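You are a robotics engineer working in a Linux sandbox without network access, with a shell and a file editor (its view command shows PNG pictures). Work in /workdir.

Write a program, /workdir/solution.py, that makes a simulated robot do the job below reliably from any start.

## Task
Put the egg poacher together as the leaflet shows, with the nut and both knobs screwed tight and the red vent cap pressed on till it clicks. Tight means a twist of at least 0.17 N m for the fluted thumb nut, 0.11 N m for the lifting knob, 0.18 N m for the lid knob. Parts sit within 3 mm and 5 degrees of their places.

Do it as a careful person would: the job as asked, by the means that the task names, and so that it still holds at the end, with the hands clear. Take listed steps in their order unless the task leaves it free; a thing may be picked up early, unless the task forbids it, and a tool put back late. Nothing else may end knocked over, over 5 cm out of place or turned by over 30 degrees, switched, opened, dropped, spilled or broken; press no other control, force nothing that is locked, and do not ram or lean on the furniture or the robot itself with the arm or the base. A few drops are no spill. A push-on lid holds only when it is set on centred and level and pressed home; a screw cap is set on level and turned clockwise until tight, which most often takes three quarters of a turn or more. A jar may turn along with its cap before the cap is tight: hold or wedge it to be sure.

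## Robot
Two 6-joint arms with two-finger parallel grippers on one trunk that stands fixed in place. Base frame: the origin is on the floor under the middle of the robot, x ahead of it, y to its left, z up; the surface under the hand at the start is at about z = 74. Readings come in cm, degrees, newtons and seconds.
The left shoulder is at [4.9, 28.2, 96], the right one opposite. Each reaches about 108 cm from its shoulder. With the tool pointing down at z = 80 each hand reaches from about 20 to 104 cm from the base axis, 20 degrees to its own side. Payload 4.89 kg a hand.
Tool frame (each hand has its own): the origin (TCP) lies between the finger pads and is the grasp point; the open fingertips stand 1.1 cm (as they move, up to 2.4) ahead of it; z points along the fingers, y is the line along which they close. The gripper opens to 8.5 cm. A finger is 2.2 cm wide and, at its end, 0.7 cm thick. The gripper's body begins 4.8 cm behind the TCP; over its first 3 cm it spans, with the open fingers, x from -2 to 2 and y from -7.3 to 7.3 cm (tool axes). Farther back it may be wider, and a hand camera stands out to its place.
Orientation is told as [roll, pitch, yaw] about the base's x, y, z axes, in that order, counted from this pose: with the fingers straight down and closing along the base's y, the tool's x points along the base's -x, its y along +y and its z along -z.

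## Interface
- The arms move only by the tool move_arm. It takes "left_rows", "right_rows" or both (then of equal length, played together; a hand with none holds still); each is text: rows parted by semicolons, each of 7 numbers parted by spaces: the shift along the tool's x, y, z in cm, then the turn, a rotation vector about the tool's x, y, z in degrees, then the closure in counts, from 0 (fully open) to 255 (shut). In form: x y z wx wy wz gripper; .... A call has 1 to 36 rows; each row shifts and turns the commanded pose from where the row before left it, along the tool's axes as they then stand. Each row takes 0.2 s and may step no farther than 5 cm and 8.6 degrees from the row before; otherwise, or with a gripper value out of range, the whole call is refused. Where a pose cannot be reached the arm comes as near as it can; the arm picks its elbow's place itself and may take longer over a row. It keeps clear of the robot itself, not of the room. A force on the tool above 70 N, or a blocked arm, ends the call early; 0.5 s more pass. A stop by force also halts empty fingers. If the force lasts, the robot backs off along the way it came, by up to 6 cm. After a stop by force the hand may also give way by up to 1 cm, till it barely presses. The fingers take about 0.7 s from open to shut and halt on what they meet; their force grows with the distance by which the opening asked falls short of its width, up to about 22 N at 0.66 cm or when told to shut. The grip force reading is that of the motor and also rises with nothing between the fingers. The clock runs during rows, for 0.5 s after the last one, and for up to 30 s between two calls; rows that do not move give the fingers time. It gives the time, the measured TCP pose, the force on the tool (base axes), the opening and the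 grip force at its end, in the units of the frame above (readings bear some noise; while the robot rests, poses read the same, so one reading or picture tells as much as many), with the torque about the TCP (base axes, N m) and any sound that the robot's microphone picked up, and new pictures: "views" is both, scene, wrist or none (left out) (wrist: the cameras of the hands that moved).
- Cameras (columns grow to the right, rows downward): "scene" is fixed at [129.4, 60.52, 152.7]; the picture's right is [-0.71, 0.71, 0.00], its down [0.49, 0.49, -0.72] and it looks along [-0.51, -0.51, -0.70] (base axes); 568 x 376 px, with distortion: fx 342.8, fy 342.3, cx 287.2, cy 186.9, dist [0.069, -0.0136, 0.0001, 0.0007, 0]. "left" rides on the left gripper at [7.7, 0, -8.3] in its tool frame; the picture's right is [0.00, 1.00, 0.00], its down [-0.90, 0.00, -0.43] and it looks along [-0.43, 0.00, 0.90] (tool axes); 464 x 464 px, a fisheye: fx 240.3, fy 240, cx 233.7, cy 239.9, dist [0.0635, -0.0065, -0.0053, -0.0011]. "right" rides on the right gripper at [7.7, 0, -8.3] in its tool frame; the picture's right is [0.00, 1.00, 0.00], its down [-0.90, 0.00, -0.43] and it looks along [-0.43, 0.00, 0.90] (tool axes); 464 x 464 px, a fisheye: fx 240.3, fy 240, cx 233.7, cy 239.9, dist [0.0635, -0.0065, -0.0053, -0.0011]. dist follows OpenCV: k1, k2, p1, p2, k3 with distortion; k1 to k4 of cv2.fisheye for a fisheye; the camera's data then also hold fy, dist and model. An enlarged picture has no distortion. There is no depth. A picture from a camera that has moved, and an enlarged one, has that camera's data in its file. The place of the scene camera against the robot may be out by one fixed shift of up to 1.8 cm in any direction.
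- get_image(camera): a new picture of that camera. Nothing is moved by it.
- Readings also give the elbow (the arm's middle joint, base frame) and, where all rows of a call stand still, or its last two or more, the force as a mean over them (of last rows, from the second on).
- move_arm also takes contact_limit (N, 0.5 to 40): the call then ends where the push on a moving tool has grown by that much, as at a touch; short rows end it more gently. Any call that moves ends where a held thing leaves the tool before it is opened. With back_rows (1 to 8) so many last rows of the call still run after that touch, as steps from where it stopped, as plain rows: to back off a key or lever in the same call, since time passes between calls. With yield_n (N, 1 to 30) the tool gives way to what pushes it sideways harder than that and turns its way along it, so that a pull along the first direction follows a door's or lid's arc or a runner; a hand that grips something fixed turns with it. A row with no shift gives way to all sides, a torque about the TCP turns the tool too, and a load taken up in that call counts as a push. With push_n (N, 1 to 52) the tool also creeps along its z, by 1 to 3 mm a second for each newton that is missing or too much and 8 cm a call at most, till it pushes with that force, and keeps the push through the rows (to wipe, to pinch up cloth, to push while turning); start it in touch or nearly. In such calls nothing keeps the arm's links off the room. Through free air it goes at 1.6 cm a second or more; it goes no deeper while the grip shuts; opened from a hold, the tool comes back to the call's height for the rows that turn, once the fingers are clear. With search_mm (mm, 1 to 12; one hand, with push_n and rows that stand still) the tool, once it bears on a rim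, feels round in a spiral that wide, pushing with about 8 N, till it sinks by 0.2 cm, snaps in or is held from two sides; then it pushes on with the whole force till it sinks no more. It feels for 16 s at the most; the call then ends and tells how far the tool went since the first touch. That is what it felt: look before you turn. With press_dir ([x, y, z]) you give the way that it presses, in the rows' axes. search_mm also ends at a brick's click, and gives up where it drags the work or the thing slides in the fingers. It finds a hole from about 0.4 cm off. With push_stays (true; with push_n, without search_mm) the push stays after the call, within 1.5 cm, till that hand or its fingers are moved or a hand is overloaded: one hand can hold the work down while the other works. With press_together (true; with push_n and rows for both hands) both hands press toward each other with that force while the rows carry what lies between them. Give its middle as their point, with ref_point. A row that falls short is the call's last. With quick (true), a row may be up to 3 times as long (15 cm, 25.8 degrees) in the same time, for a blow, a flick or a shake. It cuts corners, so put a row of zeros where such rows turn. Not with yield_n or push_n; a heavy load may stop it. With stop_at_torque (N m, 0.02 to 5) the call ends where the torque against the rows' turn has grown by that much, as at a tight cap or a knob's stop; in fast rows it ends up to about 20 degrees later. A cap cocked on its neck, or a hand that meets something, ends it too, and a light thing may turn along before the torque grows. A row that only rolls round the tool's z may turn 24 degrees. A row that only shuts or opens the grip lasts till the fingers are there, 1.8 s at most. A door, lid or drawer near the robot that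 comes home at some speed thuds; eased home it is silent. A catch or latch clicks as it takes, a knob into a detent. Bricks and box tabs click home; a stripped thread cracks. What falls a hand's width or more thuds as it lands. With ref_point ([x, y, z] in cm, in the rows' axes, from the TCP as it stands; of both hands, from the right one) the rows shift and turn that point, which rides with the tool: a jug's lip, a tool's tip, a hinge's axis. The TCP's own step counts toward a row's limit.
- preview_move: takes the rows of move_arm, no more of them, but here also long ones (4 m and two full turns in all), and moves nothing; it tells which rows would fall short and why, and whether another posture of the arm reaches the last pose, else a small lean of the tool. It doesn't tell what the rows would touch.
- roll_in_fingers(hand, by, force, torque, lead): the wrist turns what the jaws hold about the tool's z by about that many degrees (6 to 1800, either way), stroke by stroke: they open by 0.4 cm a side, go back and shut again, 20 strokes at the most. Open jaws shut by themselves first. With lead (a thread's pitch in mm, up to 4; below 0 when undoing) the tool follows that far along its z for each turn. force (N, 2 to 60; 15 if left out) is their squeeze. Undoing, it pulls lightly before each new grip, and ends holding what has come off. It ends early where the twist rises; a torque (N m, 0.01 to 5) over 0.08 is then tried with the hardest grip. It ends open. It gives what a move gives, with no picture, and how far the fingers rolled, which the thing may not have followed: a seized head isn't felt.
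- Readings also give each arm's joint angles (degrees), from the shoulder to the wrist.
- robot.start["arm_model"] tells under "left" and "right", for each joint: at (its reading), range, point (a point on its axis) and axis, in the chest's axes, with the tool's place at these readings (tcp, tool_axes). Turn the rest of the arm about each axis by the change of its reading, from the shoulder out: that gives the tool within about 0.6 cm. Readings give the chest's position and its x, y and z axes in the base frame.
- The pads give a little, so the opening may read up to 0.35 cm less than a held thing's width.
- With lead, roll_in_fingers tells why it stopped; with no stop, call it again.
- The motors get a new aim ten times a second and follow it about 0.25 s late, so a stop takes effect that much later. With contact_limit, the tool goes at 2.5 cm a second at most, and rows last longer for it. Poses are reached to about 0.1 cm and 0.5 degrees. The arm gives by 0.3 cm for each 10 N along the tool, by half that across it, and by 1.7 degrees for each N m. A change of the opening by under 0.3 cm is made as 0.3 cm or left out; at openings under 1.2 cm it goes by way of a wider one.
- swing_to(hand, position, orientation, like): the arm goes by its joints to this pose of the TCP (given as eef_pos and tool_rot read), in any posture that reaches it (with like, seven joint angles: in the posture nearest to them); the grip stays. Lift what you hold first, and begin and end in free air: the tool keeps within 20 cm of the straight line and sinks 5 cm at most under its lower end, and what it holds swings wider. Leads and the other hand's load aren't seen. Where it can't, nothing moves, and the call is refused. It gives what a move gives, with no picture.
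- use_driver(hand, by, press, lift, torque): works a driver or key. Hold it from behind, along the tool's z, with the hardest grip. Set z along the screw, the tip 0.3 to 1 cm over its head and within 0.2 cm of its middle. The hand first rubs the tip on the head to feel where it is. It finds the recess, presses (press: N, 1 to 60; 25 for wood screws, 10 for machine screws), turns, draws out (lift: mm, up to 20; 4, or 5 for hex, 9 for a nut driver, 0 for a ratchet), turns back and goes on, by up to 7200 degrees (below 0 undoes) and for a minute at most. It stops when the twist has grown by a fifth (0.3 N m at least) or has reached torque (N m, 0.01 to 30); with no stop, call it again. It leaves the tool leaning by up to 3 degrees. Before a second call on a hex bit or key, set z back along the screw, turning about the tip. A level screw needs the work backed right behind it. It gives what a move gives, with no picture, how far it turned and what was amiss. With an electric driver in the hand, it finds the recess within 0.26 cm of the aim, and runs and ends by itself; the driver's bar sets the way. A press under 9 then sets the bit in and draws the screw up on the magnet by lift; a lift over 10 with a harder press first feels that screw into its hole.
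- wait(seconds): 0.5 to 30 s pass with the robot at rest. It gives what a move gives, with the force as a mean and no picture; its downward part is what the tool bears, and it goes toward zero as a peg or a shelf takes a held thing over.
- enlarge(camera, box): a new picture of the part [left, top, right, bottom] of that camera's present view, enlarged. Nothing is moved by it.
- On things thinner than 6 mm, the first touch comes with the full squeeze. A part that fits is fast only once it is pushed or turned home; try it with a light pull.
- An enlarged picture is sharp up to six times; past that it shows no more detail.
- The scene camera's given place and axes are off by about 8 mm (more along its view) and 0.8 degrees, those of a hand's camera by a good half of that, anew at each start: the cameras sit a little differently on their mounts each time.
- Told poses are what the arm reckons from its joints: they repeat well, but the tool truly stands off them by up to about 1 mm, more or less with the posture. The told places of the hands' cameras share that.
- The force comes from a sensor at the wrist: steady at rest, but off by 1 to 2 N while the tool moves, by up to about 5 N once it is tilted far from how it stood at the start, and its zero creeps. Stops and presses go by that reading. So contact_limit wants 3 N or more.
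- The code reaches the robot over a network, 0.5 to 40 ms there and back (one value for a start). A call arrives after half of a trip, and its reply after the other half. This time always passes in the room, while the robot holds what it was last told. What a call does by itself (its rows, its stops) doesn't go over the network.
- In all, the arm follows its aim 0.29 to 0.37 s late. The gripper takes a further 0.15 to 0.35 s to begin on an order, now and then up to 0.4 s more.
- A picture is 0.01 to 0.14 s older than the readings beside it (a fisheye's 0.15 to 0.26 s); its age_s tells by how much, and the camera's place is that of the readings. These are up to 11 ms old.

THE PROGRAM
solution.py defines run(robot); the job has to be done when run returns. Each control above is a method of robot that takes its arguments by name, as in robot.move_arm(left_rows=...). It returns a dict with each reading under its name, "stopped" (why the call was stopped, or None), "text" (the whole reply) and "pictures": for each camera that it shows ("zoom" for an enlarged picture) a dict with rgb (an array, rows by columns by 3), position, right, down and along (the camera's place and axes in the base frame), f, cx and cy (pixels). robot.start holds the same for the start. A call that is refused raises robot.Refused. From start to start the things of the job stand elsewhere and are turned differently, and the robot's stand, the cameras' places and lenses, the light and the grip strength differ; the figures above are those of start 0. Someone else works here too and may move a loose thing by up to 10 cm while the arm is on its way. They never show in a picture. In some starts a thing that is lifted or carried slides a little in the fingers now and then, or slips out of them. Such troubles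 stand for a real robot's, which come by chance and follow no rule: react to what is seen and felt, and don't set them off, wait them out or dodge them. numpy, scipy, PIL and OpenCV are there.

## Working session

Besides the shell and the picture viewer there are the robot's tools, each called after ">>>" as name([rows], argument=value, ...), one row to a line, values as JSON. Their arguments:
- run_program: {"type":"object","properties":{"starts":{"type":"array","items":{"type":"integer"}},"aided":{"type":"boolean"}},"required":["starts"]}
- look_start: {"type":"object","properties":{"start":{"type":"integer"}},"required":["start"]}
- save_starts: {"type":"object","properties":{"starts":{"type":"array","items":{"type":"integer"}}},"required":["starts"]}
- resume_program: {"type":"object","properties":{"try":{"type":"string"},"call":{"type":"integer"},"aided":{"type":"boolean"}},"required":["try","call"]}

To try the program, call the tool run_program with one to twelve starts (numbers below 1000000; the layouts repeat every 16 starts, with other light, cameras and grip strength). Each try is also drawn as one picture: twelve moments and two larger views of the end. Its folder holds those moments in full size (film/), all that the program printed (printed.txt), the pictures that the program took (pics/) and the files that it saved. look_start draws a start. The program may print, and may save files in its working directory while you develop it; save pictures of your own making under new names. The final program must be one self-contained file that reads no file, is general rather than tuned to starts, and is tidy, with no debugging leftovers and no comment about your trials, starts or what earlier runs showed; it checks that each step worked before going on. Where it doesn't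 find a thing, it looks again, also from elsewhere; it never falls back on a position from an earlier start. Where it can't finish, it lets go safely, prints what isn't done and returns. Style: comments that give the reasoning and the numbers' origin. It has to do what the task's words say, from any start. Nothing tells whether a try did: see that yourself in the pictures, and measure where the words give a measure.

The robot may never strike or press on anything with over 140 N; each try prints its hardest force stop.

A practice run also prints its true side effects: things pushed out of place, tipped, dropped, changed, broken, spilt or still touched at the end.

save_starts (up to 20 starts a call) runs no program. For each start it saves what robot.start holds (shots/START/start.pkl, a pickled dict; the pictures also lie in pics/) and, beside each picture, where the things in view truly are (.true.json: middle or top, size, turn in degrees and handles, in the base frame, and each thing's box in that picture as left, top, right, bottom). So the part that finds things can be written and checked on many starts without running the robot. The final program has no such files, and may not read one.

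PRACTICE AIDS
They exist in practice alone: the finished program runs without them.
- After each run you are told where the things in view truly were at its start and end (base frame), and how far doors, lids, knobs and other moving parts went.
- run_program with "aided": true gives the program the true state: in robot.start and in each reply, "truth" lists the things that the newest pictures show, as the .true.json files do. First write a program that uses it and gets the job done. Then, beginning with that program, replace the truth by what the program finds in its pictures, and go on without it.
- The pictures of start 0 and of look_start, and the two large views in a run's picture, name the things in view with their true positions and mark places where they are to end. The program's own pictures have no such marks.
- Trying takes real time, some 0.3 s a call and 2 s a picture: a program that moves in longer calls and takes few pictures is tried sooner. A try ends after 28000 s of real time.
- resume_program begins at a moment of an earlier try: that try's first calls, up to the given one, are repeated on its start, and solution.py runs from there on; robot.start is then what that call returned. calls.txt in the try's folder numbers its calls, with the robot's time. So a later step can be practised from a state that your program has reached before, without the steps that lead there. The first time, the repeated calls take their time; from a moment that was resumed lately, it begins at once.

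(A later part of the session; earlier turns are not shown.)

>>> run_program(starts=[86,89,91,95,96,97,98,99,100,101,102,103])

```text
start 86: the program ran to its end; ended at 1405 s after 716 calls; force stops 0; side effects: none; picture: runs/044_start86/film.png
truly, at the start (base frame, cm): poacher pan middle [76.2, -7.1, 77.5], turned 94.0 degrees; pan handle middle [78.9, 17.1, 74.8], turned -77.0 degrees; three-armed trivet middle [60.2, 42.8, 76.9], turned -159.0 degrees; cup plate middle [55.1, -43.0, 74.9], turned 122.0 degrees; poaching cup middle [62.0, 4.0, 76.4], turned 160.0 degrees; poaching cup middle [93.0, 23.7, 76.4], turned 44.0 degrees; poaching cup middle [64.2, 18.6, 76.4], turned -134.0 degrees; poaching cup middle [90.4, 45.8, 76.4], turned 178.0 degrees; poacher lid middle [84.6, -33.2, 77.4], turned 1.0 degrees; finger guard middle [60.6, -13.2, 74.6], turned 92.0 degrees; fluted thumb nut middle [55.5, 22.1, 75.2], turned -32.0 degrees; lifting knob middle [84.6, 37.9, 75.2], turned -179.0 degrees; lid knob middle [78.6, -49.9, 75.5], turned 25.0 degrees; vent cap middle [98.9, -6.5, 74.8], turned -90.0 degrees; leaflet middle [46.0, -5.9, 87.3], turned 90.0 degrees
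truly, at the end (base frame, cm): poacher pan middle [76.2, -7.1, 77.5], turned 94.0 degrees; pan handle middle [75.0, 8.9, 79.4], turned 94.0 degrees; three-armed trivet middle [77.5, -11.6, 77.4], turned -147.0 degrees; cup plate middle [76.4, -9.9, 78.6], turned -176.0 degrees; poaching cup middle [79.7, -6.0, 77.8], turned 49.0 degrees; poaching cup middle [80.3, -13.3, 77.8], turned -41.0 degrees; poaching cup middle [73.0, -13.8, 77.8], turned -131.0 degrees; poaching cup middle [72.4, -6.5, 77.8], turned 138.0 degrees; poacher lid middle [76.4, -9.8, 83.7], turned 95.0 degrees; finger guard middle [76.4, -9.9, 85.8], turned 97.0 degrees; fluted thumb nut middle [75.4, 3.7, 81.4], turned -52.0 degrees; lifting knob middle [76.4, -9.9, 80.8], turned 169.0 degrees; lid knob middle [76.4, -9.8, 87.9], turned 59.0 degrees; vent cap middle [82.4, -9.3, 84.2], turned -96.0 degrees; churn paddle middle [60.0, 79.0, 75.5], turned 115.0 degrees
Trying again, since the handle has slid in the fingers.
Trying again, since the lid has slid in the fingers.
The egg poacher is put together.

start 89: the program ran to its end; ended at 1404 s after 696 calls; force stops 0; side effects: none; picture: runs/044_start89/film.png
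truly, at the start (base frame, cm): poacher pan middle [84.0, 12.8, 77.5], turned 90.0 degrees; pan handle middle [102.1, 22.1, 74.8], turned 60.0 degrees; three-armed trivet middle [58.1, 54.6, 76.9], turned -28.0 degrees; cup plate middle [57.0, -20.8, 74.9], turned -90.0 degrees; poaching cup middle [70.3, 26.2, 76.4], turned 165.0 degrees; poaching cup middle [85.4, 31.1, 76.4], turned -93.0 degrees; poaching cup middle [98.2, 43.9, 76.4], turned 61.0 degrees; poaching cup middle [76.1, 63.3, 76.4], turned 126.0 degrees; poacher lid middle [86.8, -15.7, 77.4], turned -25.0 degrees; finger guard middle [68.8, 3.6, 74.6], turned -117.0 degrees; fluted thumb nut middle [80.3, 41.1, 75.2], turned -125.0 degrees; lifting knob middle [97.7, 55.9, 75.2], turned 124.0 degrees; lid knob middle [77.7, -36.7, 75.5], turned -59.0 degrees; vent cap middle [101.1, 7.0, 74.8], turned -66.0 degrees; leaflet middle [54.1, 14.0, 87.3], turned 90.0 degrees
truly, at the end (base frame, cm): poacher pan middle [83.9, 12.8, 77.5], turned 90.0 degrees; pan handle middle [84.1, 28.8, 79.4], turned 89.0 degrees; three-armed trivet middle [84.8, 11.7, 77.4], turned -29.0 degrees; cup plate middle [83.8, 9.9, 78.6], turned -89.0 degrees; poaching cup middle [80.1, 13.6, 77.8], turned 137.0 degrees; poaching cup middle [80.3, 6.2, 77.8], turned -133.0 degrees; poaching cup middle [87.7, 6.2, 77.8], turned -44.0 degrees; poaching cup middle [87.5, 13.7, 77.8], turned 47.0 degrees; poacher lid middle [84.0, 9.9, 83.7], turned 87.0 degrees; finger guard middle [84.0, 9.9, 85.8], turned -105.0 degrees; fluted thumb nut middle [84.0, 23.5, 81.4], turned -115.0 degrees; lifting knob middle [83.8, 9.9, 80.8], turned 31.0 degrees; lid knob middle [84.0, 9.9, 87.9], turned -36.0 degrees; vent cap middle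 [90.0, 9.6, 84.2], turned -99.0 degrees
Trying again, since the lid has slid in the fingers.
The egg poacher is put together.

start 91: the program ran to its end; ended at 1172 s after 565 calls; force stops 0; side effects: none; picture: runs/044_start91/film.png
truly, at the start (base frame, cm): poacher pan middle [78.6, -6.8, 77.5], turned -5.0 degrees; pan handle middle [79.4, 20.7, 74.8], turned 9.0 degrees; three-armed trivet middle [47.8, 28.3, 76.9], turned 89.0 degrees; cup plate middle [47.6, -39.6, 74.9], turned -14.0 degrees; poaching cup middle [58.1, 2.0, 76.4], turned 171.0 degrees; poaching cup middle [60.1, 13.2, 76.4], turned -179.0 degrees; poaching cup middle [87.1, 12.4, 76.4], turned 173.0 degrees; poaching cup middle [62.3, 41.9, 76.4], turned -96.0 degrees; poacher lid middle [79.5, -34.5, 77.4], turned -18.0 degrees; finger guard middle [60.7, -23.3, 74.6], turned 72.0 degrees; fluted thumb nut middle [71.5, 8.4, 75.2], turned -37.0 degrees; lifting knob middle [66.4, 32.6, 75.2], turned -143.0 degrees; lid knob middle [73.6, -52.8, 75.5], turned -146.0 degrees; vent cap middle [60.1, -15.4, 74.8], turned -73.0 degrees; leaflet middle [40.6, -5.3, 87.3], turned 91.0 degrees
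truly, at the end (base frame, cm): poacher pan middle [78.7, -6.8, 77.5], turned -3.0 degrees; pan handle middle [94.7, -7.6, 79.4], turned -3.0 degrees; three-armed trivet middle [74.0, -7.6, 77.4], turned 116.0 degrees; cup plate middle [75.8, -6.6, 78.6], turned -3.0 degrees; poaching cup middle [79.7, -3.2, 77.8], turned 40.0 degrees; poaching cup middle [79.3, -10.4, 77.8], turned -47.0 degrees; poaching cup middle [72.3, -2.8, 77.8], turned 131.0 degrees; poaching cup middle [71.9, -10.1, 77.8], turned -138.0 degrees; poacher lid middle [75.8, -6.6, 83.7], turned -5.0 degrees; finger guard middle [75.8, -6.6, 85.8], turned 107.0 degrees; fluted thumb nut middle [89.4, -7.4, 81.4], turned -103.0 degrees; lifting knob middle [75.8, -6.7, 80.8], turned -123.0 degrees; lid knob middle [75.8, -6.6, 87.9], turned -102.0 degrees; vent cap middle [75.3, -12.6, 84.2], turned -139.0 degrees; churn paddle middle [55.0, 79.0, 75.5], turned 115.0 degrees
Trying again, since the lifting knob is not where it was.
The egg poacher is put together.

start 95: the program ran to its end; ended at 1286 s after 648 calls; force stops 0; side effects: none; picture: runs/044_start95/film.png
truly, at the start (base frame, cm): poacher pan middle [79.0, -2.2, 77.5], turned 90.0 degrees; pan handle middle [97.0, -4.9, 74.8], turned -102.0 degrees; three-armed trivet middle [53.1, 40.7, 76.9], turned -118.0 degrees; cup plate middle [53.3, -35.4, 74.9], turned 2.0 degrees; poaching cup middle [66.9, 7.6, 76.4], turned 164.0 degrees; poaching cup middle [101.5, 14.1, 76.4], turned 81.0 degrees; poaching cup middle [78.8, 29.5, 76.4], turned 118.0 degrees; poaching cup middle [97.5, 26.0, 76.4], turned 115.0 degrees; poacher lid middle [92.7, -29.8, 77.4], turned -170.0 degrees; finger guard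 middle [71.7, -27.0, 74.6], turned 128.0 degrees; fluted thumb nut middle [99.5, 42.8, 75.2], turned 20.0 degrees; lifting knob middle [72.6, 37.5, 75.2], turned -145.0 degrees; lid knob middle [69.9, -42.3, 75.5], turned -144.0 degrees; vent cap middle [82.8, 21.7, 74.8], turned -8.0 degrees; leaflet middle [50.7, -1.4, 87.3], turned 90.0 degrees
truly, at the end (base frame, cm): poacher pan middle [79.0, -2.2, 77.5], turned 89.0 degrees; pan handle middle [79.2, 13.9, 79.4], turned 89.0 degrees; three-armed trivet middle [79.8, -6.7, 77.4], turned -151.0 degrees; cup plate middle [78.9, -5.0, 78.6], turned -1.0 degrees; poaching cup middle [82.6, -1.3, 77.8], turned 45.0 degrees; poaching cup middle [75.3, -1.3, 77.8], turned 136.0 degrees; poaching cup middle [75.2, -8.6, 77.8], turned -138.0 degrees; poaching cup middle [82.7, -8.8, 77.8], turned -45.0 degrees; poacher lid middle [78.9, -4.9, 83.7], turned 89.0 degrees; finger guard middle [78.9, -4.9, 85.8], turned 141.0 degrees; fluted thumb nut middle [79.1, 8.6, 81.4], turned 4.0 degrees; lifting knob middle [78.9, -5.0, 80.8], turned -121.0 degrees; lid knob middle [78.9, -4.9, 87.9], turned -106.0 degrees; vent cap middle [84.9, -5.1, 84.2], turned 170.0 degrees
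The egg poacher is put together.

start 96: the program ran to its end; ended at 1368 s after 723 calls; force stops 0; side effects: none; picture: runs/044_start96/film.png
truly, at the start (base frame, cm): poacher pan middle [79.6, 0.1, 77.5], turned 95.0 degrees; pan handle middle [99.6, 29.5, 74.8], turned 104.0 degrees; three-armed trivet middle [54.4, 38.8, 76.9], turned -8.0 degrees; cup plate middle [54.9, -39.3, 74.9], turned -82.0 degrees; poaching cup middle [63.6, -4.1, 76.4], turned -2.0 degrees; poaching cup middle [82.0, 24.0, 76.4], turned -59.0 degrees; poaching cup middle [75.6, 37.6, 76.4], turned 1.0 degrees; poaching cup middle [91.2, 49.1, 76.4], turned -158.0 degrees; poacher lid middle [97.4, -27.1, 77.4], turned -101.0 degrees; finger guard middle [68.6, -19.4, 74.6], turned -118.0 degrees; fluted thumb nut middle [73.6, 17.3, 75.2], turned 156.0 degrees; lifting knob middle [100.4, 10.6, 75.2], turned -27.0 degrees; lid knob middle [81.4, -26.5, 75.5], turned -168.0 degrees; vent cap middle [71.9, 24.3, 74.8], turned 58.0 degrees; leaflet middle [49.1, -1.0, 87.3], turned 90.0 degrees
truly, at the end (base frame, cm): poacher pan middle [79.6, 0.1, 77.5], turned 95.0 degrees; pan handle middle [78.2, 16.1, 79.4], turned 95.0 degrees; cup plate middle [79.9, -2.8, 78.6], turned -85.0 degrees; poaching cup middle [84.0, -6.2, 77.8], turned -40.0 degrees; poaching cup middle [76.6, -6.7, 77.8], turned -130.0 degrees; poaching cup middle [83.3, 1.2, 77.8], turned 50.0 degrees; poaching cup middle [75.9, 0.7, 77.8], turned 142.0 degrees; poacher lid middle [79.9, -2.7, 83.7], turned 93.0 degrees; finger guard middle [79.9, -2.7, 85.8], turned -117.0 degrees; fluted thumb nut middle [78.6, 10.9, 81.4], turned 145.0 degrees; lifting knob middle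 [79.8, -2.8, 80.8], turned -51.0 degrees; lid knob middle [79.9, -2.7, 87.9], turned -153.0 degrees; vent cap middle [85.9, -2.4, 84.2], turned 46.0 degrees
Trying again, since the cup is not where it was.
The egg poacher is put together.

start 97: the program ran to its end; ended at 1219 s after 623 calls; force stops 0; side effects: none; picture: runs/044_start97/film.png
truly, at the start (base frame, cm): poacher pan middle [69.0, 2.8, 77.5], turned 90.0 degrees; pan handle middle [82.5, 28.3, 74.8], turned -26.0 degrees; three-armed trivet middle [40.6, 35.6, 76.9], turned 91.0 degrees; cup plate middle [53.3, -34.4, 74.9], turned -77.0 degrees; poaching cup middle [66.1, 19.5, 76.4], turned -180.0 degrees; poaching cup middle [63.5, 32.4, 76.4], turned -81.0 degrees; poaching cup middle [71.1, 48.9, 76.4], turned -65.0 degrees; poaching cup middle [52.1, 52.3, 76.4], turned 41.0 degrees; poacher lid middle [83.3, -25.4, 77.4], turned -49.0 degrees; finger guard middle [59.7, -16.2, 74.6], turned 89.0 degrees; fluted thumb nut middle [88.3, 13.0, 75.2], turned 138.0 degrees; lifting knob middle [82.5, 40.1, 75.2], turned -172.0 degrees; lid knob middle [71.1, -45.3, 75.5], turned -76.0 degrees; vent cap middle [72.3, 37.1, 74.8], turned 174.0 degrees; leaflet middle [40.4, 2.5, 87.3], turned 92.0 degrees
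truly, at the end (base frame, cm): poacher pan middle [68.9, 2.8, 77.5], turned 90.0 degrees; pan handle middle [69.0, 18.8, 79.4], turned 89.0 degrees; three-armed trivet middle [66.8, -0.1, 77.4], turned 90.0 degrees; cup plate middle [68.9, -0.1, 78.6], turned -90.0 degrees; poaching cup middle [65.3, 3.6, 77.8], turned 135.0 degrees; poaching cup middle [65.2, -3.7, 77.8], turned -135.0 degrees; poaching cup middle [72.5, 3.5, 77.8], turned 45.0 degrees; poaching cup middle [72.5, -3.8, 77.8], turned -45.0 degrees; poacher lid middle [68.9, -0.1, 83.7], turned 90.0 degrees; finger guard middle [68.9, -0.1, 85.8], turned 104.0 degrees; fluted thumb nut middle [68.9, 13.6, 81.4], turned 137.0 degrees; lifting knob middle [68.8, -0.1, 80.8], turned -179.0 degrees; lid knob middle [68.9, -0.1, 87.9], turned -40.0 degrees; vent cap middle [74.9, -0.2, 84.2], turned 173.0 degrees
Trying again, since the nut has slipped out of the fingers.
The egg poacher is put together.

start 98: the program ran to its end; ended at 1655 s after 831 calls; force stops 0; side effects: none; picture: runs/044_start98/film.png
truly, at the start (base frame, cm): poacher pan middle [84.0, -7.2, 77.5], turned 90.0 degrees; pan handle middle [93.3, 18.4, 74.8], turned 81.0 degrees; three-armed trivet middle [59.8, 34.4, 76.9], turned 36.0 degrees; cup plate middle [59.8, -49.6, 74.9], turned 2.0 degrees; poaching cup middle [71.8, 3.7, 76.4], turned 169.0 degrees; poaching cup middle [107.1, 12.6, 76.4], turned 153.0 degrees; poaching cup middle [80.5, 23.6, 76.4], turned -163.0 degrees; poaching cup middle [85.8, 45.6, 76.4], turned 56.0 degrees; poacher lid middle [94.7, -38.0, 77.4], turned -104.0 degrees; finger guard middle [71.8, -30.0, 74.6], turned 153.0 degrees; fluted thumb nut middle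 [79.7, 12.5, 75.2], turned -29.0 degrees; lifting knob middle [68.6, 15.5, 75.2], turned -127.0 degrees; lid knob middle [78.4, -42.4, 75.5], turned 12.0 degrees; vent cap middle [97.0, -7.1, 74.8], turned 41.0 degrees; leaflet middle [54.8, -3.1, 87.3], turned 91.0 degrees
truly, at the end (base frame, cm): poacher pan middle [84.0, -7.3, 77.5], turned 91.0 degrees; pan handle middle [83.7, 8.8, 79.4], turned 91.0 degrees; three-armed trivet middle [85.0, -8.3, 77.4], turned -29.0 degrees; cup plate middle [84.1, -10.1, 78.6], turned 1.0 degrees; poaching cup middle [87.7, -13.7, 77.8], turned -45.0 degrees; poaching cup middle [80.4, -13.7, 77.8], turned -133.0 degrees; poaching cup middle [80.4, -6.4, 77.8], turned 138.0 degrees; poaching cup middle [87.7, -6.4, 77.8], turned 45.0 degrees; poacher lid middle [84.1, -10.1, 83.7], turned 91.0 degrees; finger guard middle [84.1, -10.1, 85.8], turned -178.0 degrees; fluted thumb nut middle [83.9, 3.5, 81.4], turned -39.0 degrees; lifting knob middle [84.0, -10.0, 80.8], turned -83.0 degrees; lid knob middle [84.1, -10.1, 87.9], turned 47.0 degrees; vent cap middle [90.1, -10.0, 84.2], turned -44.0 degrees
Trying again, since the cup has slipped out of the fingers.
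Trying again, since the cup has slid in the fingers.
Trying again, since the vent cap is not where it was.
Trying again, since the lid has slid in the fingers.
Trying again, since the lid has slipped out of the fingers.
Trying again, since the lid has slipped out of the fingers.
The egg poacher is put together.

start 99: the program ran to its end; ended at 1379 s after 691 calls; force stops 0; side effects: none; picture: runs/044_start99/film.png
truly, at the start (base frame, cm): poacher pan middle [74.0, -2.2, 77.5], turned 90.0 degrees; pan handle middle [74.6, 22.1, 74.8], turned -96.0 degrees; three-armed trivet middle [49.5, 37.1, 76.9], turned 50.0 degrees; cup plate middle [48.9, -39.0, 74.9], turned 92.0 degrees; poaching cup middle [61.2, 9.0, 76.4], turned 149.0 degrees; poaching cup middle [82.0, 23.2, 76.4], turned -179.0 degrees; poaching cup middle [99.5, 22.3, 76.4], turned -179.0 degrees; poaching cup middle [62.8, 20.3, 76.4], turned -166.0 degrees; poacher lid middle [85.1, -31.3, 77.4], turned -9.0 degrees; finger guard middle [66.3, -23.9, 74.6], turned 58.0 degrees; fluted thumb nut middle [81.5, 16.1, 75.2], turned -133.0 degrees; lifting knob middle [87.3, 7.2, 75.2], turned 140.0 degrees; lid knob middle [80.6, -49.0, 75.5], turned 111.0 degrees; vent cap middle [91.7, 8.3, 74.8], turned -4.0 degrees; leaflet middle [44.1, -1.0, 87.3], turned 90.0 degrees
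truly, at the end (base frame, cm): poacher pan middle [74.0, -2.2, 77.5], turned 89.0 degrees; pan handle middle [74.1, 13.8, 79.4], turned 89.0 degrees; three-armed trivet middle [75.6, -6.1, 77.4], turned -120.0 degrees; cup plate middle [73.9, -5.1, 78.6], turned -1.0 degrees; poaching cup middle [77.7, -1.6, 77.8], turned 44.0 degrees; poaching cup middle [70.3, -1.4, 77.8], turned 136.0 degrees; poaching cup middle [77.6, -8.9, 77.8], turned -45.0 degrees; poaching cup middle [70.1, -8.8, 77.8], turned -136.0 degrees; poacher lid middle [74.0, -5.1, 83.7], turned 90.0 degrees; finger guard middle [74.1, -5.1, 85.8], turned 72.0 degrees; fluted thumb nut middle [74.1, 8.6, 81.4], turned -84.0 degrees; lifting knob middle [73.9, -5.1, 80.8], turned 96.0 degrees; lid knob middle [74.0, -5.1, 87.9], turned 154.0 degrees; vent cap middle [80.0, -5.1, 84.2], turned 12.0 degrees
Trying again, since the lid has slid in the fingers.
Trying again, since the lid has slid in the fingers.
The egg poacher is put together.

start 100: the program ran to its end; ended at 1335 s after 738 calls; force stops 0; side effects: none; picture: runs/044_start100/film.png
truly, at the start (base frame, cm): poacher pan middle [69.0, 7.8, 77.5], turned 90.0 degrees; pan handle middle [80.1, 32.7, 74.8], turned 71.0 degrees; three-armed trivet middle [44.6, 50.2, 76.9], turned 155.0 degrees; cup plate middle [42.7, -29.6, 74.9], turned -124.0 degrees; poaching cup middle [58.8, 26.3, 76.4], turned 134.0 degrees; poaching cup middle [69.1, 25.6, 76.4], turned 92.0 degrees; poaching cup middle [60.8, 41.1, 76.4], turned -98.0 degrees; poaching cup middle [74.4, 49.0, 76.4], turned 25.0 degrees; poacher lid middle [72.5, -19.5, 77.4], turned -30.0 degrees; finger guard middle [62.7, -10.5,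 74.6], turned 63.0 degrees; fluted thumb nut middle [88.2, 9.7, 75.2], turned 10.0 degrees; lifting knob middle [66.6, 54.1, 75.2], turned 76.0 degrees; lid knob middle [69.6, -37.5, 75.5], turned -137.0 degrees; vent cap middle [88.5, 0.3, 74.8], turned -129.0 degrees; leaflet middle [40.8, 7.3, 87.3], turned 90.0 degrees
truly, at the end (base frame, cm): poacher pan middle [69.0, 7.8, 77.5], turned 89.0 degrees; pan handle middle [69.4, 23.8, 79.4], turned 88.0 degrees; cup plate middle [69.0, 4.9, 78.6], turned -93.0 degrees; poaching cup middle [72.8, 8.3, 77.8], turned 40.0 degrees; poaching cup middle [65.1, 1.5, 77.8], turned -139.0 degrees; poaching cup middle [65.5, 8.8, 77.8], turned 130.0 degrees; poaching cup middle [72.4, 1.0, 77.8], turned -49.0 degrees; poacher lid middle [69.0, 5.0, 83.7], turned 89.0 degrees; finger guard middle [69.0, 5.0, 85.8], turned 76.0 degrees; fluted thumb nut middle [69.2, 18.6, 81.4], turned 3.0 degrees; lifting knob middle [68.9, 4.9, 80.8], turned 64.0 degrees; lid knob middle [69.0, 5.0, 87.9], turned -97.0 degrees; vent cap middle [75.0, 4.9, 84.2], turned -131.0 degrees
Trying again, since the nut is not where it was.
The egg poacher is put together.

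start 101: the program ran to its end; ended at 1342 s after 719 calls; force stops 0; side effects: none; picture: runs/044_start101/film.png
truly, at the start (base frame, cm): poacher pan middle [79.0, 2.8, 77.5], turned 90.0 degrees; pan handle middle [90.4, 13.4, 74.8], turned 95.0 degrees; three-armed trivet middle [52.8, 40.3, 76.9], turned 168.0 degrees; cup plate middle [52.8, -33.7, 74.9], turned 90.0 degrees; poaching cup middle [66.4, 18.2, 76.4], turned 168.0 degrees; poaching cup middle [81.8, 21.8, 76.4], turned 8.0 degrees; poaching cup middle [79.6, 49.9, 76.4], turned -145.0 degrees; poaching cup middle [100.4, 29.3, 76.4], turned 51.0 degrees; poacher lid middle [86.5, -25.7, 77.4], turned -30.0 degrees; finger guard middle [64.4, -15.2, 74.6], turned 85.0 degrees; fluted thumb nut middle [101.1, 44.1, 75.2], turned -48.0 degrees; lifting knob middle [84.1, 33.9, 75.2], turned -161.0 degrees; lid knob middle [78.0, -47.1, 75.5], turned 80.0 degrees; vent cap middle [64.7, 4.2, 74.8], turned -38.0 degrees
truly, at the end (base frame, cm): poacher pan middle [79.0, 2.8, 77.5], turned 90.0 degrees; pan handle middle [79.0, 18.9, 79.4], turned 90.0 degrees; three-armed trivet middle [77.0, 0.1, 77.4], turned 91.0 degrees; cup plate middle [79.0, 0.2, 78.6], turned 90.0 degrees; poaching cup middle [82.7, -3.4, 77.8], turned -42.0 degrees; poaching cup middle [82.8, 3.8, 77.8], turned 46.0 degrees; poaching cup middle [75.4, 3.8, 77.8], turned 136.0 degrees; poaching cup middle [75.4, -3.5, 77.8], turned -135.0 degrees; poacher lid middle [79.2, 0.0, 83.7], turned 89.0 degrees; finger guard middle [79.2, 0.0, 85.8], turned 82.0 degrees; fluted thumb nut middle [79.1, 13.6, 81.4], turned -37.0 degrees; lifting knob middle [79.0, 0.1, 80.8], turned -113.0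 degrees; lid knob middle [79.2, 0.0, 87.9], turned 121.0 degrees; vent cap middle [85.2, -0.1, 84.2], turned -25.0 degrees
The egg poacher is put together.

start 102: the program ran to its end; ended at 1570 s after 729 calls; force stops 0; side effects: none; picture: runs/044_start102/film.png
truly, at the start (base frame, cm): poacher pan middle [76.2, -7.1, 77.5], turned 94.0 degrees; pan handle middle [78.9, 17.1, 74.8], turned -77.0 degrees; three-armed trivet middle [60.2, 42.8, 76.9], turned -159.0 degrees; cup plate middle [55.1, -43.0, 74.9], turned 122.0 degrees; poaching cup middle [62.0, 4.0, 76.4], turned 160.0 degrees; poaching cup middle [93.0, 23.8, 76.4], turned 44.0 degrees; poaching cup middle [64.2, 18.7, 76.4], turned -134.0 degrees; poaching cup middle [90.4, 45.8, 76.4], turned 178.0 degrees; poacher lid middle [84.6, -33.2, 77.4], turned 1.0 degrees; finger guard middle [60.6, -13.1, 74.6], turned 92.0 degrees; fluted thumb nut middle [55.5, 22.1, 75.2], turned -32.0 degrees; lifting knob middle [84.6, 37.9, 75.2], turned -179.0 degrees; lid knob middle [78.6, -49.9, 75.5], turned 25.0 degrees; vent cap middle [98.9, -6.4, 74.8], turned -90.0 degrees; leaflet middle [46.0, -5.9, 87.3], turned 90.0 degrees
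truly, at the end (base frame, cm): poacher pan middle [76.2, -7.1, 77.5], turned 94.0 degrees; pan handle middle [75.1, 9.0, 79.4], turned 94.0 degrees; three-armed trivet middle [77.5, -11.6, 77.4], turned -146.0 degrees; cup plate middle [76.5, -9.9, 78.6], turned -176.0 degrees; poaching cup middle [79.9, -6.0, 77.8], turned 49.0 degrees; poaching cup middle [80.5, -13.3, 77.8], turned -41.0 degrees; poaching cup middle [73.1, -13.8, 77.8], turned -131.0 degrees; poaching cup middle [72.5, -6.5, 77.8], turned 139.0 degrees; poacher lid middle [76.4, -9.8, 83.7], turned 94.0 degrees; finger guard middle [76.4, -9.8, 85.8], turned 95.0 degrees; fluted thumb nut middle [75.4, 3.7, 81.4], turned -52.0 degrees; lifting knob middle [76.4, -10.0, 80.8], turned 173.0 degrees; lid knob middle [76.4, -9.8, 87.9], turned 137.0 degrees; vent cap middle [82.4, -9.4, 84.2], turned -94.0 degrees; churn paddle middle [60.0, 79.0, 75.5], turned 115.0 degrees
Trying again, since the handle is not where it was.
Trying again, since the plate has slid in the fingers.
Trying again, since the lid knob has slipped out of the fingers.
The egg poacher is put together.

start 103: the program ran to its end; ended at 1452 s after 770 calls; force stops 0; side effects: none; picture: runs/044_start103/film.png
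truly, at the start (base frame, cm): poacher pan middle [84.0, 12.8, 77.5], turned 90.0 degrees; pan handle middle [76.4, 35.7, 74.8], turned -166.0 degrees; three-armed trivet middle [62.5, 53.5, 76.9], turned -92.0 degrees; cup plate middle [64.0, -23.4, 74.9], turned -42.0 degrees; poaching cup middle [71.2, 24.4, 76.4], turned 152.0 degrees; poaching cup middle [99.7, 17.1, 76.4], turned 155.0 degrees; poaching cup middle [84.0, 48.7, 76.4], turned 113.0 degrees; poaching cup middle [109.4, 29.8, 76.4], turned 145.0 degrees; poacher lid middle [94.3, -17.3, 77.4], turned -165.0 degrees; finger guard middle [69.1, 4.0, 74.6], turned 15.0 degrees; fluted thumb nut middle [84.0, 58.8, 75.2], turned 10.0 degrees; lifting knob middle [107.4, 47.9, 75.2], turned 41.0 degrees; lid knob middle [94.9, -34.4, 75.5], turned 152.0 degrees; vent cap middle [81.1, 27.9, 74.8], turned -109.0 degrees; leaflet middle [54.1, 14.0, 87.3], turned 90.0 degrees
truly, at the end (base frame, cm): poacher pan middle [84.0, 12.8, 77.5], turned 90.0 degrees; pan handle middle [84.1, 28.8, 79.4], turned 90.0 degrees; three-armed trivet middle [85.1, 8.2, 77.4], turned -151.0 degrees; cup plate middle [84.1, 9.9, 78.6], turned -2.0 degrees; poaching cup middle [80.4, 13.7, 77.8], turned 134.0 degrees; poaching cup middle [80.2, 6.3, 77.8], turned -136.0 degrees; poaching cup middle [87.9, 13.5, 77.8], turned 44.0 degrees; poaching cup middle [87.6, 6.3, 77.8], turned -47.0 degrees; poacher lid middle [84.2, 9.9, 83.7], turned 90.0 degrees; finger guard middle [84.1, 10.0, 85.8], turned 16.0 degrees; fluted thumb nut middle [84.1, 23.6, 81.4], turned -27.0 degrees; lifting knob middle [84.1, 9.9, 80.8], turned -1.0 degrees; lid knob middle [84.2, 9.9, 87.9], turned 162.0 degrees; vent cap middle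 [90.2, 10.0, 84.2], turned -109.0 degrees
The egg poacher is put together.
```

```bash
cd /workdir; cat dev/stats.py; ls runs/044_start99 | grep -v "^ov_" | head -40; grep -v "^  #\|^    ev\|^hint\|^CLUES\|see settled" runs/044_start99/log.txt | sed -n '/STEP 2/,/STEP 6/p' | cut -c1-200
```

```text
import re,glob,sys,collections
pats=sys.argv[1:] or ['025','026']
low=collections.defaultdict(list);ratio=collections.defaultdict(list);insp=collections.defaultdict(list);adj=collections.Counter()
for f in sorted(g for p in pats for g in glob.glob(f'/workdir/runs/{p}*/log.txt')):
    ins=False
    for l in open(f):
        if l.startswith('see seize'): s0=float(l.split()[-1])
        if l.startswith('see insert'): ins=True
        if l.startswith('LOWERED') and ins:
            m=re.match(r'LOWERED (.*) left (\S+)',l);low[m[1]].append(float(m[2]));ins=False
        if l.startswith('see see_hold'):
            m=re.match(r'see see_hold (.*?) \(',l);ratio[m[1]].append(float(l.split()[-1])/max(s0,.01))
        if l.startswith('INSPECT'):
            m=re.match(r'INSPECT (.*?) \[(.*?)\]',l);k=m[1];v=list(map(float,m[2].split()));insp[k].append((v[0]**2+v[1]**2)**.5)
        if l.startswith('ADJUST'): adj[k]+=1
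for k,v in low.items(): print('LOW',k,' '.join(f'{x:.2f}' for x in v))
for k,v in ratio.items(): print('RATIO',k,len(v),' '.join(f'{x:.2f}' for x in sorted(v)[:14]))
for k,v in insp.items(): print('INSP',k,len(v),'adj',adj[k],' '.join(f'{x:.2f}' for x in sorted(v)[::-1][:14]))
calls.txt
film
film.png
log.txt
pics
printed.txt
solution.py
state_118.pkl
state_136.pkl
state_140.pkl
state_211.pkl
state_215.pkl
state_231.pkl
state_249.pkl
state_266.pkl
state_271.pkl
state_337.pkl
state_356.pkl
state_373.pkl
state_378.pkl
state_395.pkl
state_400.pkl
state_417.pkl
state_422.pkl
state_454.pkl
state_459.pkl
state_478.pkl
state_528.pkl
state_578.pkl
state_580.pkl
state_596.pkl
state_599.pkl
state_643.pkl
state_658.pkl
state_675.pkl
STEP 2 trivet call 215 t 386.5
TAKE trivet (50.89 35.79 73.92 y50.6 t0.0) left lean 0 cost 0.0 width 1.8 fits True draw None
see seize trivet (50.90 35.75 73.92 y50.6 t0.0) moved [-0.01 -0.04 0.00 0.00 0.00 -0.05] share 0.92
see seize trivet (50.90 35.70 73.92 y50.7 t0.0) moved [-0.04 -0.04 0.00 0.00 0.00 0.12] share 0.95
hold vs grip [-0.01 0.05 0.03 -0.10 0.10 0.30] bias [0.02 -0.01 -0.04 -0.04 -0.07 -0.00] share 0.94 (11s)
slid 0.05 hold vs grip [0.00 0.05 0.07 -0.10 0.12 0.23] (1s)
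see insert pan (73.73 -5.07 73.92 y90.0 t0.0) moved [-0.03 0.27 0.00 0.00 0.00 -0.33] share 0.74
LOWERED trivet left 0.11 push 2.8 (10s)
see see_seated pan (73.76 -5.01 73.92 y90.6 t0.0) moved [0.07 -0.04 0.00 0.00 0.00 0.63] share 0.76
see see_seated trivet (73.80 -5.23 74.32 y90.0 t0.0) moved [-0.22 -0.04 0.00 0.00 0.00 -0.68] share 0.92
INSPECT trivet [-0.22 -0.04 0.00 0.00 0.00 -0.68] -> (array([-0.03846682,  0.21990031]), 0.6807073583533878) (4s)
ADJUST
see see_seated pan (73.74 -5.07 73.92 y90.2 t0.0) moved [-0.07 0.02 0.00 0.00 0.00 -0.43] share 0.77
see see_seated trivet (73.68 -5.00 74.32 y90.6 t0.0) moved [0.07 0.06 0.00 0.00 0.00 0.42] share 0.91
INSPECT trivet [0.07 0.06 0.00 0.00 0.00 0.42] -> None (4s)
STEP 3 plate call 249 t 447.6
TAKE plate (48.90 -39.13 73.92 y2.4 t0.0) right lean 0 cost 0.0 width 2.05 fits True draw None
see seize plate (48.94 -39.14 73.92 y2.4 t0.0) moved [0.03 -0.02 0.00 0.00 0.00 -0.02] share 0.95
see seize plate (49.02 -39.33 73.92 y2.5 t0.0) moved [0.08 -0.19 0.00 0.00 0.00 0.08] share 0.99
hold vs grip [0.01 0.11 0.03 -0.20 -0.10 0.20] bias [-0.00 -0.00 0.01 0.00 -0.01 0.00] share 0.99 (14s)
slid 0.04 hold vs grip [-0.03 0.11 0.03 -0.20 -0.16 0.20] (1s)
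see insert trivet (73.80 -5.01 74.32 y90.3 t0.0) moved [-0.00 -0.12 0.00 0.00 0.00 -0.33] share 0.87
LOWERED plate left 0.11 push 2.5 (12s)
see see_seated pan (73.88 -5.02 73.92 y90.7 t0.0) moved [0.06 -0.13 0.00 0.00 0.00 0.46] share 0.65
see see_seated trivet (73.86 -4.91 74.32 y90.3 t0.0) moved [0.04 0.07 0.00 0.00 0.00 -0.50] share 0.92
see see_seated plate (73.89 -4.94 77.57 y90.6 t0.0) moved [-0.03 -0.03 0.00 0.00 0.00 0.35] share 0.82
INSPECT plate [-0.03 -0.03 0.00 0.00 0.00 0.35] -> None (4s)
STEP 4 lifting knob call 271 t 489.3
TAKE lifting knob (87.17 7.19 73.92 y-9.4 t0.0) left lean 0 cost 0.0 width 2.5 fits True draw None
see seize lifting knob (87.14 7.15 73.92 y-10.1 t0.0) moved [-0.03 -0.05 0.00 0.00 0.00 -0.62] share 0.81
see seize lifting knob (87.12 7.11 73.92 y-9.9 t0.0) moved [-0.01 -0.04 0.00 0.00 0.00 0.13] share 0.80
hold vs grip [0.01 0.07 0.01 0.00 -0.10 0.37] bias [0.06 0.02 -0.08 0.00 0.45 0.04] share 0.93 (14s)
slid 0.05 hold vs grip [-0.01 0.08 0.04 -0.00 0.30 0.33] (1s)
see insert plate (73.82 -5.01 77.57 y90.9 t0.0) moved [-0.07 0.07 0.00 0.00 0.00 0.25] share 0.81
STUD [-0.09  0.04] (1s)
LOWERED lifting knob left 0.80 push 0.1 (6s)
SCREW
TIGHTEN zero 0.01
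TIGHT True (6s)
see see_seated pan (73.75 -5.09 73.92 y90.2 t0.0) moved [-0.07 0.13 0.00 0.00 0.00 -0.47] share 0.77
see see_seated plate (73.80 -5.12 77.57 y126.3 t0.0) moved [-0.03 -0.10 0.00 0.00 0.00 35.88] share 0.84
see see_seated lifting knob (73.79 -5.11 79.42 y103.3 t0.0) moved [0.01 0.00 0.00 0.00 0.00 -22.95] share 0.93
INSPECT lifting knob [0.01 0.00 0.00 0.00 0.00 -22.95] -> (array([-0.04792282,  0.02488458]), -36.06906603545055) (6s)
ADJUST
see see_seated pan (73.76 -5.07 73.92 y90.2 t0.0) moved [0.02 -0.01 0.00 0.00 0.00 -0.01] share 0.75
see see_seated plate (73.83 -5.16 77.57 y90.0 t0.0) moved [-0.09 -0.08 0.00 0.00 0.00 -0.21] share 0.93
see see_seated lifting knob (73.77 -5.14 79.42 y66.5 t0.0) moved [-0.02 0.06 0.00 0.00 0.00 -0.49] share 0.91
INSPECT lifting knob [0.01 0.07 0.00 0.00 0.00 -23.44] -> None (5s)
STEP 5 cup call 356 t 666.7
TAKE cup (61.10 8.93 73.92 y149.3 t0.0) right lean 0 cost 0.0 width 1.8 fits True draw None
see seize cup (61.15 9.04 73.92 y149.3 t0.0) moved [0.02 -0.12 0.00 0.00 0.00 -0.00] share 0.73
see seize cup (61.16 9.07 73.92 y148.9 t0.0) moved [0.00 -0.03 0.00 0.00 0.00 -0.38] share 0.67
hold vs grip [-0.05 -0.03 0.12 -0.10 0.10 -0.20] bias [-0.03 0.02 0.09 -0.00 0.10 -0.01] share 0.97 (18s)
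slid 0.13 hold vs grip [-0.14 0.05 0.07 -0.10 0.27 -0.19] (1s)
see insert plate (73.92 -5.20 77.57 y89.6 t0.0) moved [-0.04 -0.08 0.00 0.00 0.00 -0.37] share 0.88
LOWERED cup left 0.03 push 0.6 (12s)
see see_seated pan (73.91 -5.04 73.92 y89.7 t0.0) moved [0.02 -0.15 0.00 0.00 0.00 -0.47] share 0.75
see see_seated plate (73.90 -5.19 77.57 y89.7 t0.0) moved [-0.02 0.17 0.00 0.00 0.00 0.53] share 0.84
see see_seated cup (77.68 -1.54 75.27 y44.2 t0.0) moved [0.06 -0.07 0.00 0.00 0.00 -0.48] share 0.65
INSPECT cup [0.06 -0.07 0.00 0.00 0.00 -0.48] -> None (4s)
STEP 6 cup call 378 t 713.5
```

```bash
cd /workdir; for f in runs/0{27,28,38,43,44}_start*/log.txt; do echo $(basename $(dirname $f)) $(grep "^INSPECT lifting knob" $f | sed -e 's/.*-> //' -e 's/(array.*]), \(-\?[0-9]*\).*/\1/' -e 's/ (.*//' | tr '\n' ' ') '| lid' $(grep "^INSPECT lid knob" $f | sed -e 's/.*-> //' -e 's/(array.*]), \(-\?[0-9]*\).*/\1/' -e 's/ (.*//' | tr '\n' ' '); done | column -c 200; sed -n '/STEP 4/,/TIGHT True/p' runs/044_start99/log.txt | grep -v "^    ev" | tail -32 | cut -c1-260
```

```text
  #305 t565.7 move_arm5  l p[73.76 -4.86 83.26] r[-0.1 0.0 112.9] F[0.0 0.5 0.6] T[-0.08 0.0 0.01] op2.56 
  #306 t570.2 move_arm17 {'stop_at_torque': 0.07150000000000001} l p[73.75 -4.88 83.15] r[0.0 0.1 173.1] F[-0.8 0.7 6.0] T[0.05 0.07 0.01] op2.56 
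  #307 t571.0 move_arm1  l p[73.75 -4.88 83.15] r[0.0 0.1 172.9] F[0.4 0.0 2.8] T[0.03 0.07 0.01] op2.56 
  #308 t573.1 move_arm5  l p[73.77 -4.87 83.07] r[0.0 0.1 172.9] F[0.0 -0.3 -0.2] T[0.03 -0.01 0.0] op4.12 
  #309 t577.0 move_arm16  l p[73.76 -4.88 83.05] r[0.0 -0.1 112.8] F[0.2 -0.4 0.4] T[0.05 0.01 0.01] op4.12 
  #310 t578.1 move_arm2  l p[73.74 -4.88 83.18] r[0.0 -0.1 112.7] F[0.3 -0.7 0.7] T[0.08 0.02 0.01] op4.12 
  #311 t580.2 move_arm5  l p[73.74 -4.88 83.19] r[0.0 -0.1 112.7] F[0.4 -0.8 1.3] T[0.09 0.02 0.0] op2.56 
  #312 t585.9 move_arm17 {'stop_at_torque': 0.07150000000000001} l p[73.74 -4.88 83.07] r[-0.1 -0.1 173.1] F[-0.8 0.5 5.8] T[0.03 0.05 0.02] op2.56 
  #313 t586.7 move_arm1  l p[73.74 -4.88 83.07] r[-0.1 -0.1 173.0] F[-0.5 0.4 4.1] T[0.04 0.03 0.02] op2.56 
  #314 t589.2 move_arm5  l p[73.74 -4.88 83.08] r[-0.1 -0.1 172.9] F[-0.1 -0.2 0.2] T[0.03 -0.03 0.0] op4.12 
  #315 t593.1 move_arm16  l p[73.79 -4.85 82.9] r[0.0 0.2 113.0] F[0.2 -0.4 -0.1] T[0.05 0.03 0.02] op4.12 
  #316 t594.2 move_arm2  l p[73.79 -4.86 83.06] r[0.0 0.2 112.9] F[-0.2 -0.1 0.0] T[0.01 -0.02 0.01] op4.12 
  #317 t596.5 move_arm5  l p[73.79 -4.86 83.08] r[0.0 0.2 112.9] F[0.1 -0.2 0.3] T[0.01 -0.02 0.01] op2.6 
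  #318 t601.4 move_arm17 {'stop_at_torque': 0.07150000000000001} l p[73.8 -4.87 82.96] r[0.0 0.2 173.0] F[-1.2 1.0 5.1] T[0.0 0.04 0.03] op2.6 
  #319 t602.2 move_arm1  l p[73.8 -4.87 82.96] r[0.1 0.2 172.9] F[-1.2 0.4 3.7] T[0.04 0.01 0.02] op2.6 
  #320 t604.7 move_arm5  l p[73.8 -4.87 82.96] r[0.1 0.2 172.9] F[-0.3 -0.2 -0.8] T[0.01 -0.05 0.01] op4.12 
  #321 t608.6 move_arm16  l p[73.76 -4.89 82.84] r[0.0 0.1 112.8] F[0.7 -0.4 -0.6] T[0.04 0.08 0.01] op4.12 
  #322 t609.7 move_arm2  l p[73.76 -4.89 82.84] r[0.0 0.1 112.7] F[0.6 -0.5 -0.5] T[0.06 0.08 0.02] op4.12 
  #323 t610.8 move_arm2  l p[73.69 -4.83 83.01] r[0.0 0.1 112.7] F[0.2 -0.6 -0.2] T[0.06 0.02 0.01] op4.12 
  #324 t613.0 move_arm5  l p[73.7 -4.83 83.03] r[-0.1 0.1 112.7] F[0.4 -0.4 0.6] T[0.07 -0.01 0.01] op2.56 
  #325 t618.8 move_arm17 {'stop_at_torque': 0.07150000000000001} l p[73.65 -4.81 82.92] r[-0.1 -0.3 173.0] F[-2.7 -1.2 5.4] T[0.12 -0.09 0.02] op2.56 
  #326 t619.6 move_arm1  l p[73.65 -4.8 82.92] r[-0.1 -0.3 172.9] F[-1.9 -2.2 2.1] T[0.12 -0.08 0.02] op2.56 
  #327 t621.7 move_arm5  l p[73.71 -4.76 82.79] r[0.0 -0.3 172.9] F[-0.1 -0.4 0.1] T[0.05 -0.04 0.01] op4.12 
  #328 t625.6 move_arm16  l p[73.69 -4.81 82.81] r[0.1 -0.3 112.8] F[0.0 0.4 0.3] T[-0.07 -0.03 0.0] op4.12 
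  #329 t626.7 move_arm2  l p[73.76 -4.88 82.94] r[-0.1 0.2 112.8] F[-0.3 -0.1 -0.5] T[0.01 -0.06 0.01] op4.12 
  #330 t628.8 move_arm5  l p[73.76 -4.89 82.95] r[-0.1 0.2 112.8] F[-0.3 0.3 -0.2] T[-0.05 -0.06 0.02] op2.56 
  #331 t632.4 move_arm17 {'stop_at_torque': 0.07150000000000001} l p[73.81 -4.96 82.86] r[0.1 -0.2 -73.0] F[0.8 0.2 0.7] T[0.15 0.09 -0.01] op2.56 stopped in row 12 (left hand): the torque grew by the amount asked; the commanded pose is now the measured one
TIGHTEN zero 0.01
  #332 t633.7 move_arm3  l p[73.81 -4.96 82.86] r[0.1 -0.4 -72.6] F[-1.5 1.7 10.0] T[0.05 0.16 -0.03] op2.56 
  #333 t635.0 move_arm3  l p[73.81 -4.96 82.86] r[0.1 -0.4 -75.4] F[-3.3 2.2 13.3] T[0.02 0.06 0.13] op2.56 
  #334 t636.3 move_arm3  l p[73.82 -4.96 82.85] r[0.2 -0.5 -78.7] F[-1.9 0.5 15.4] T[-0.04 0.01 0.19] op2.56 
TIGHT True (6s)bash: column: command not found
```

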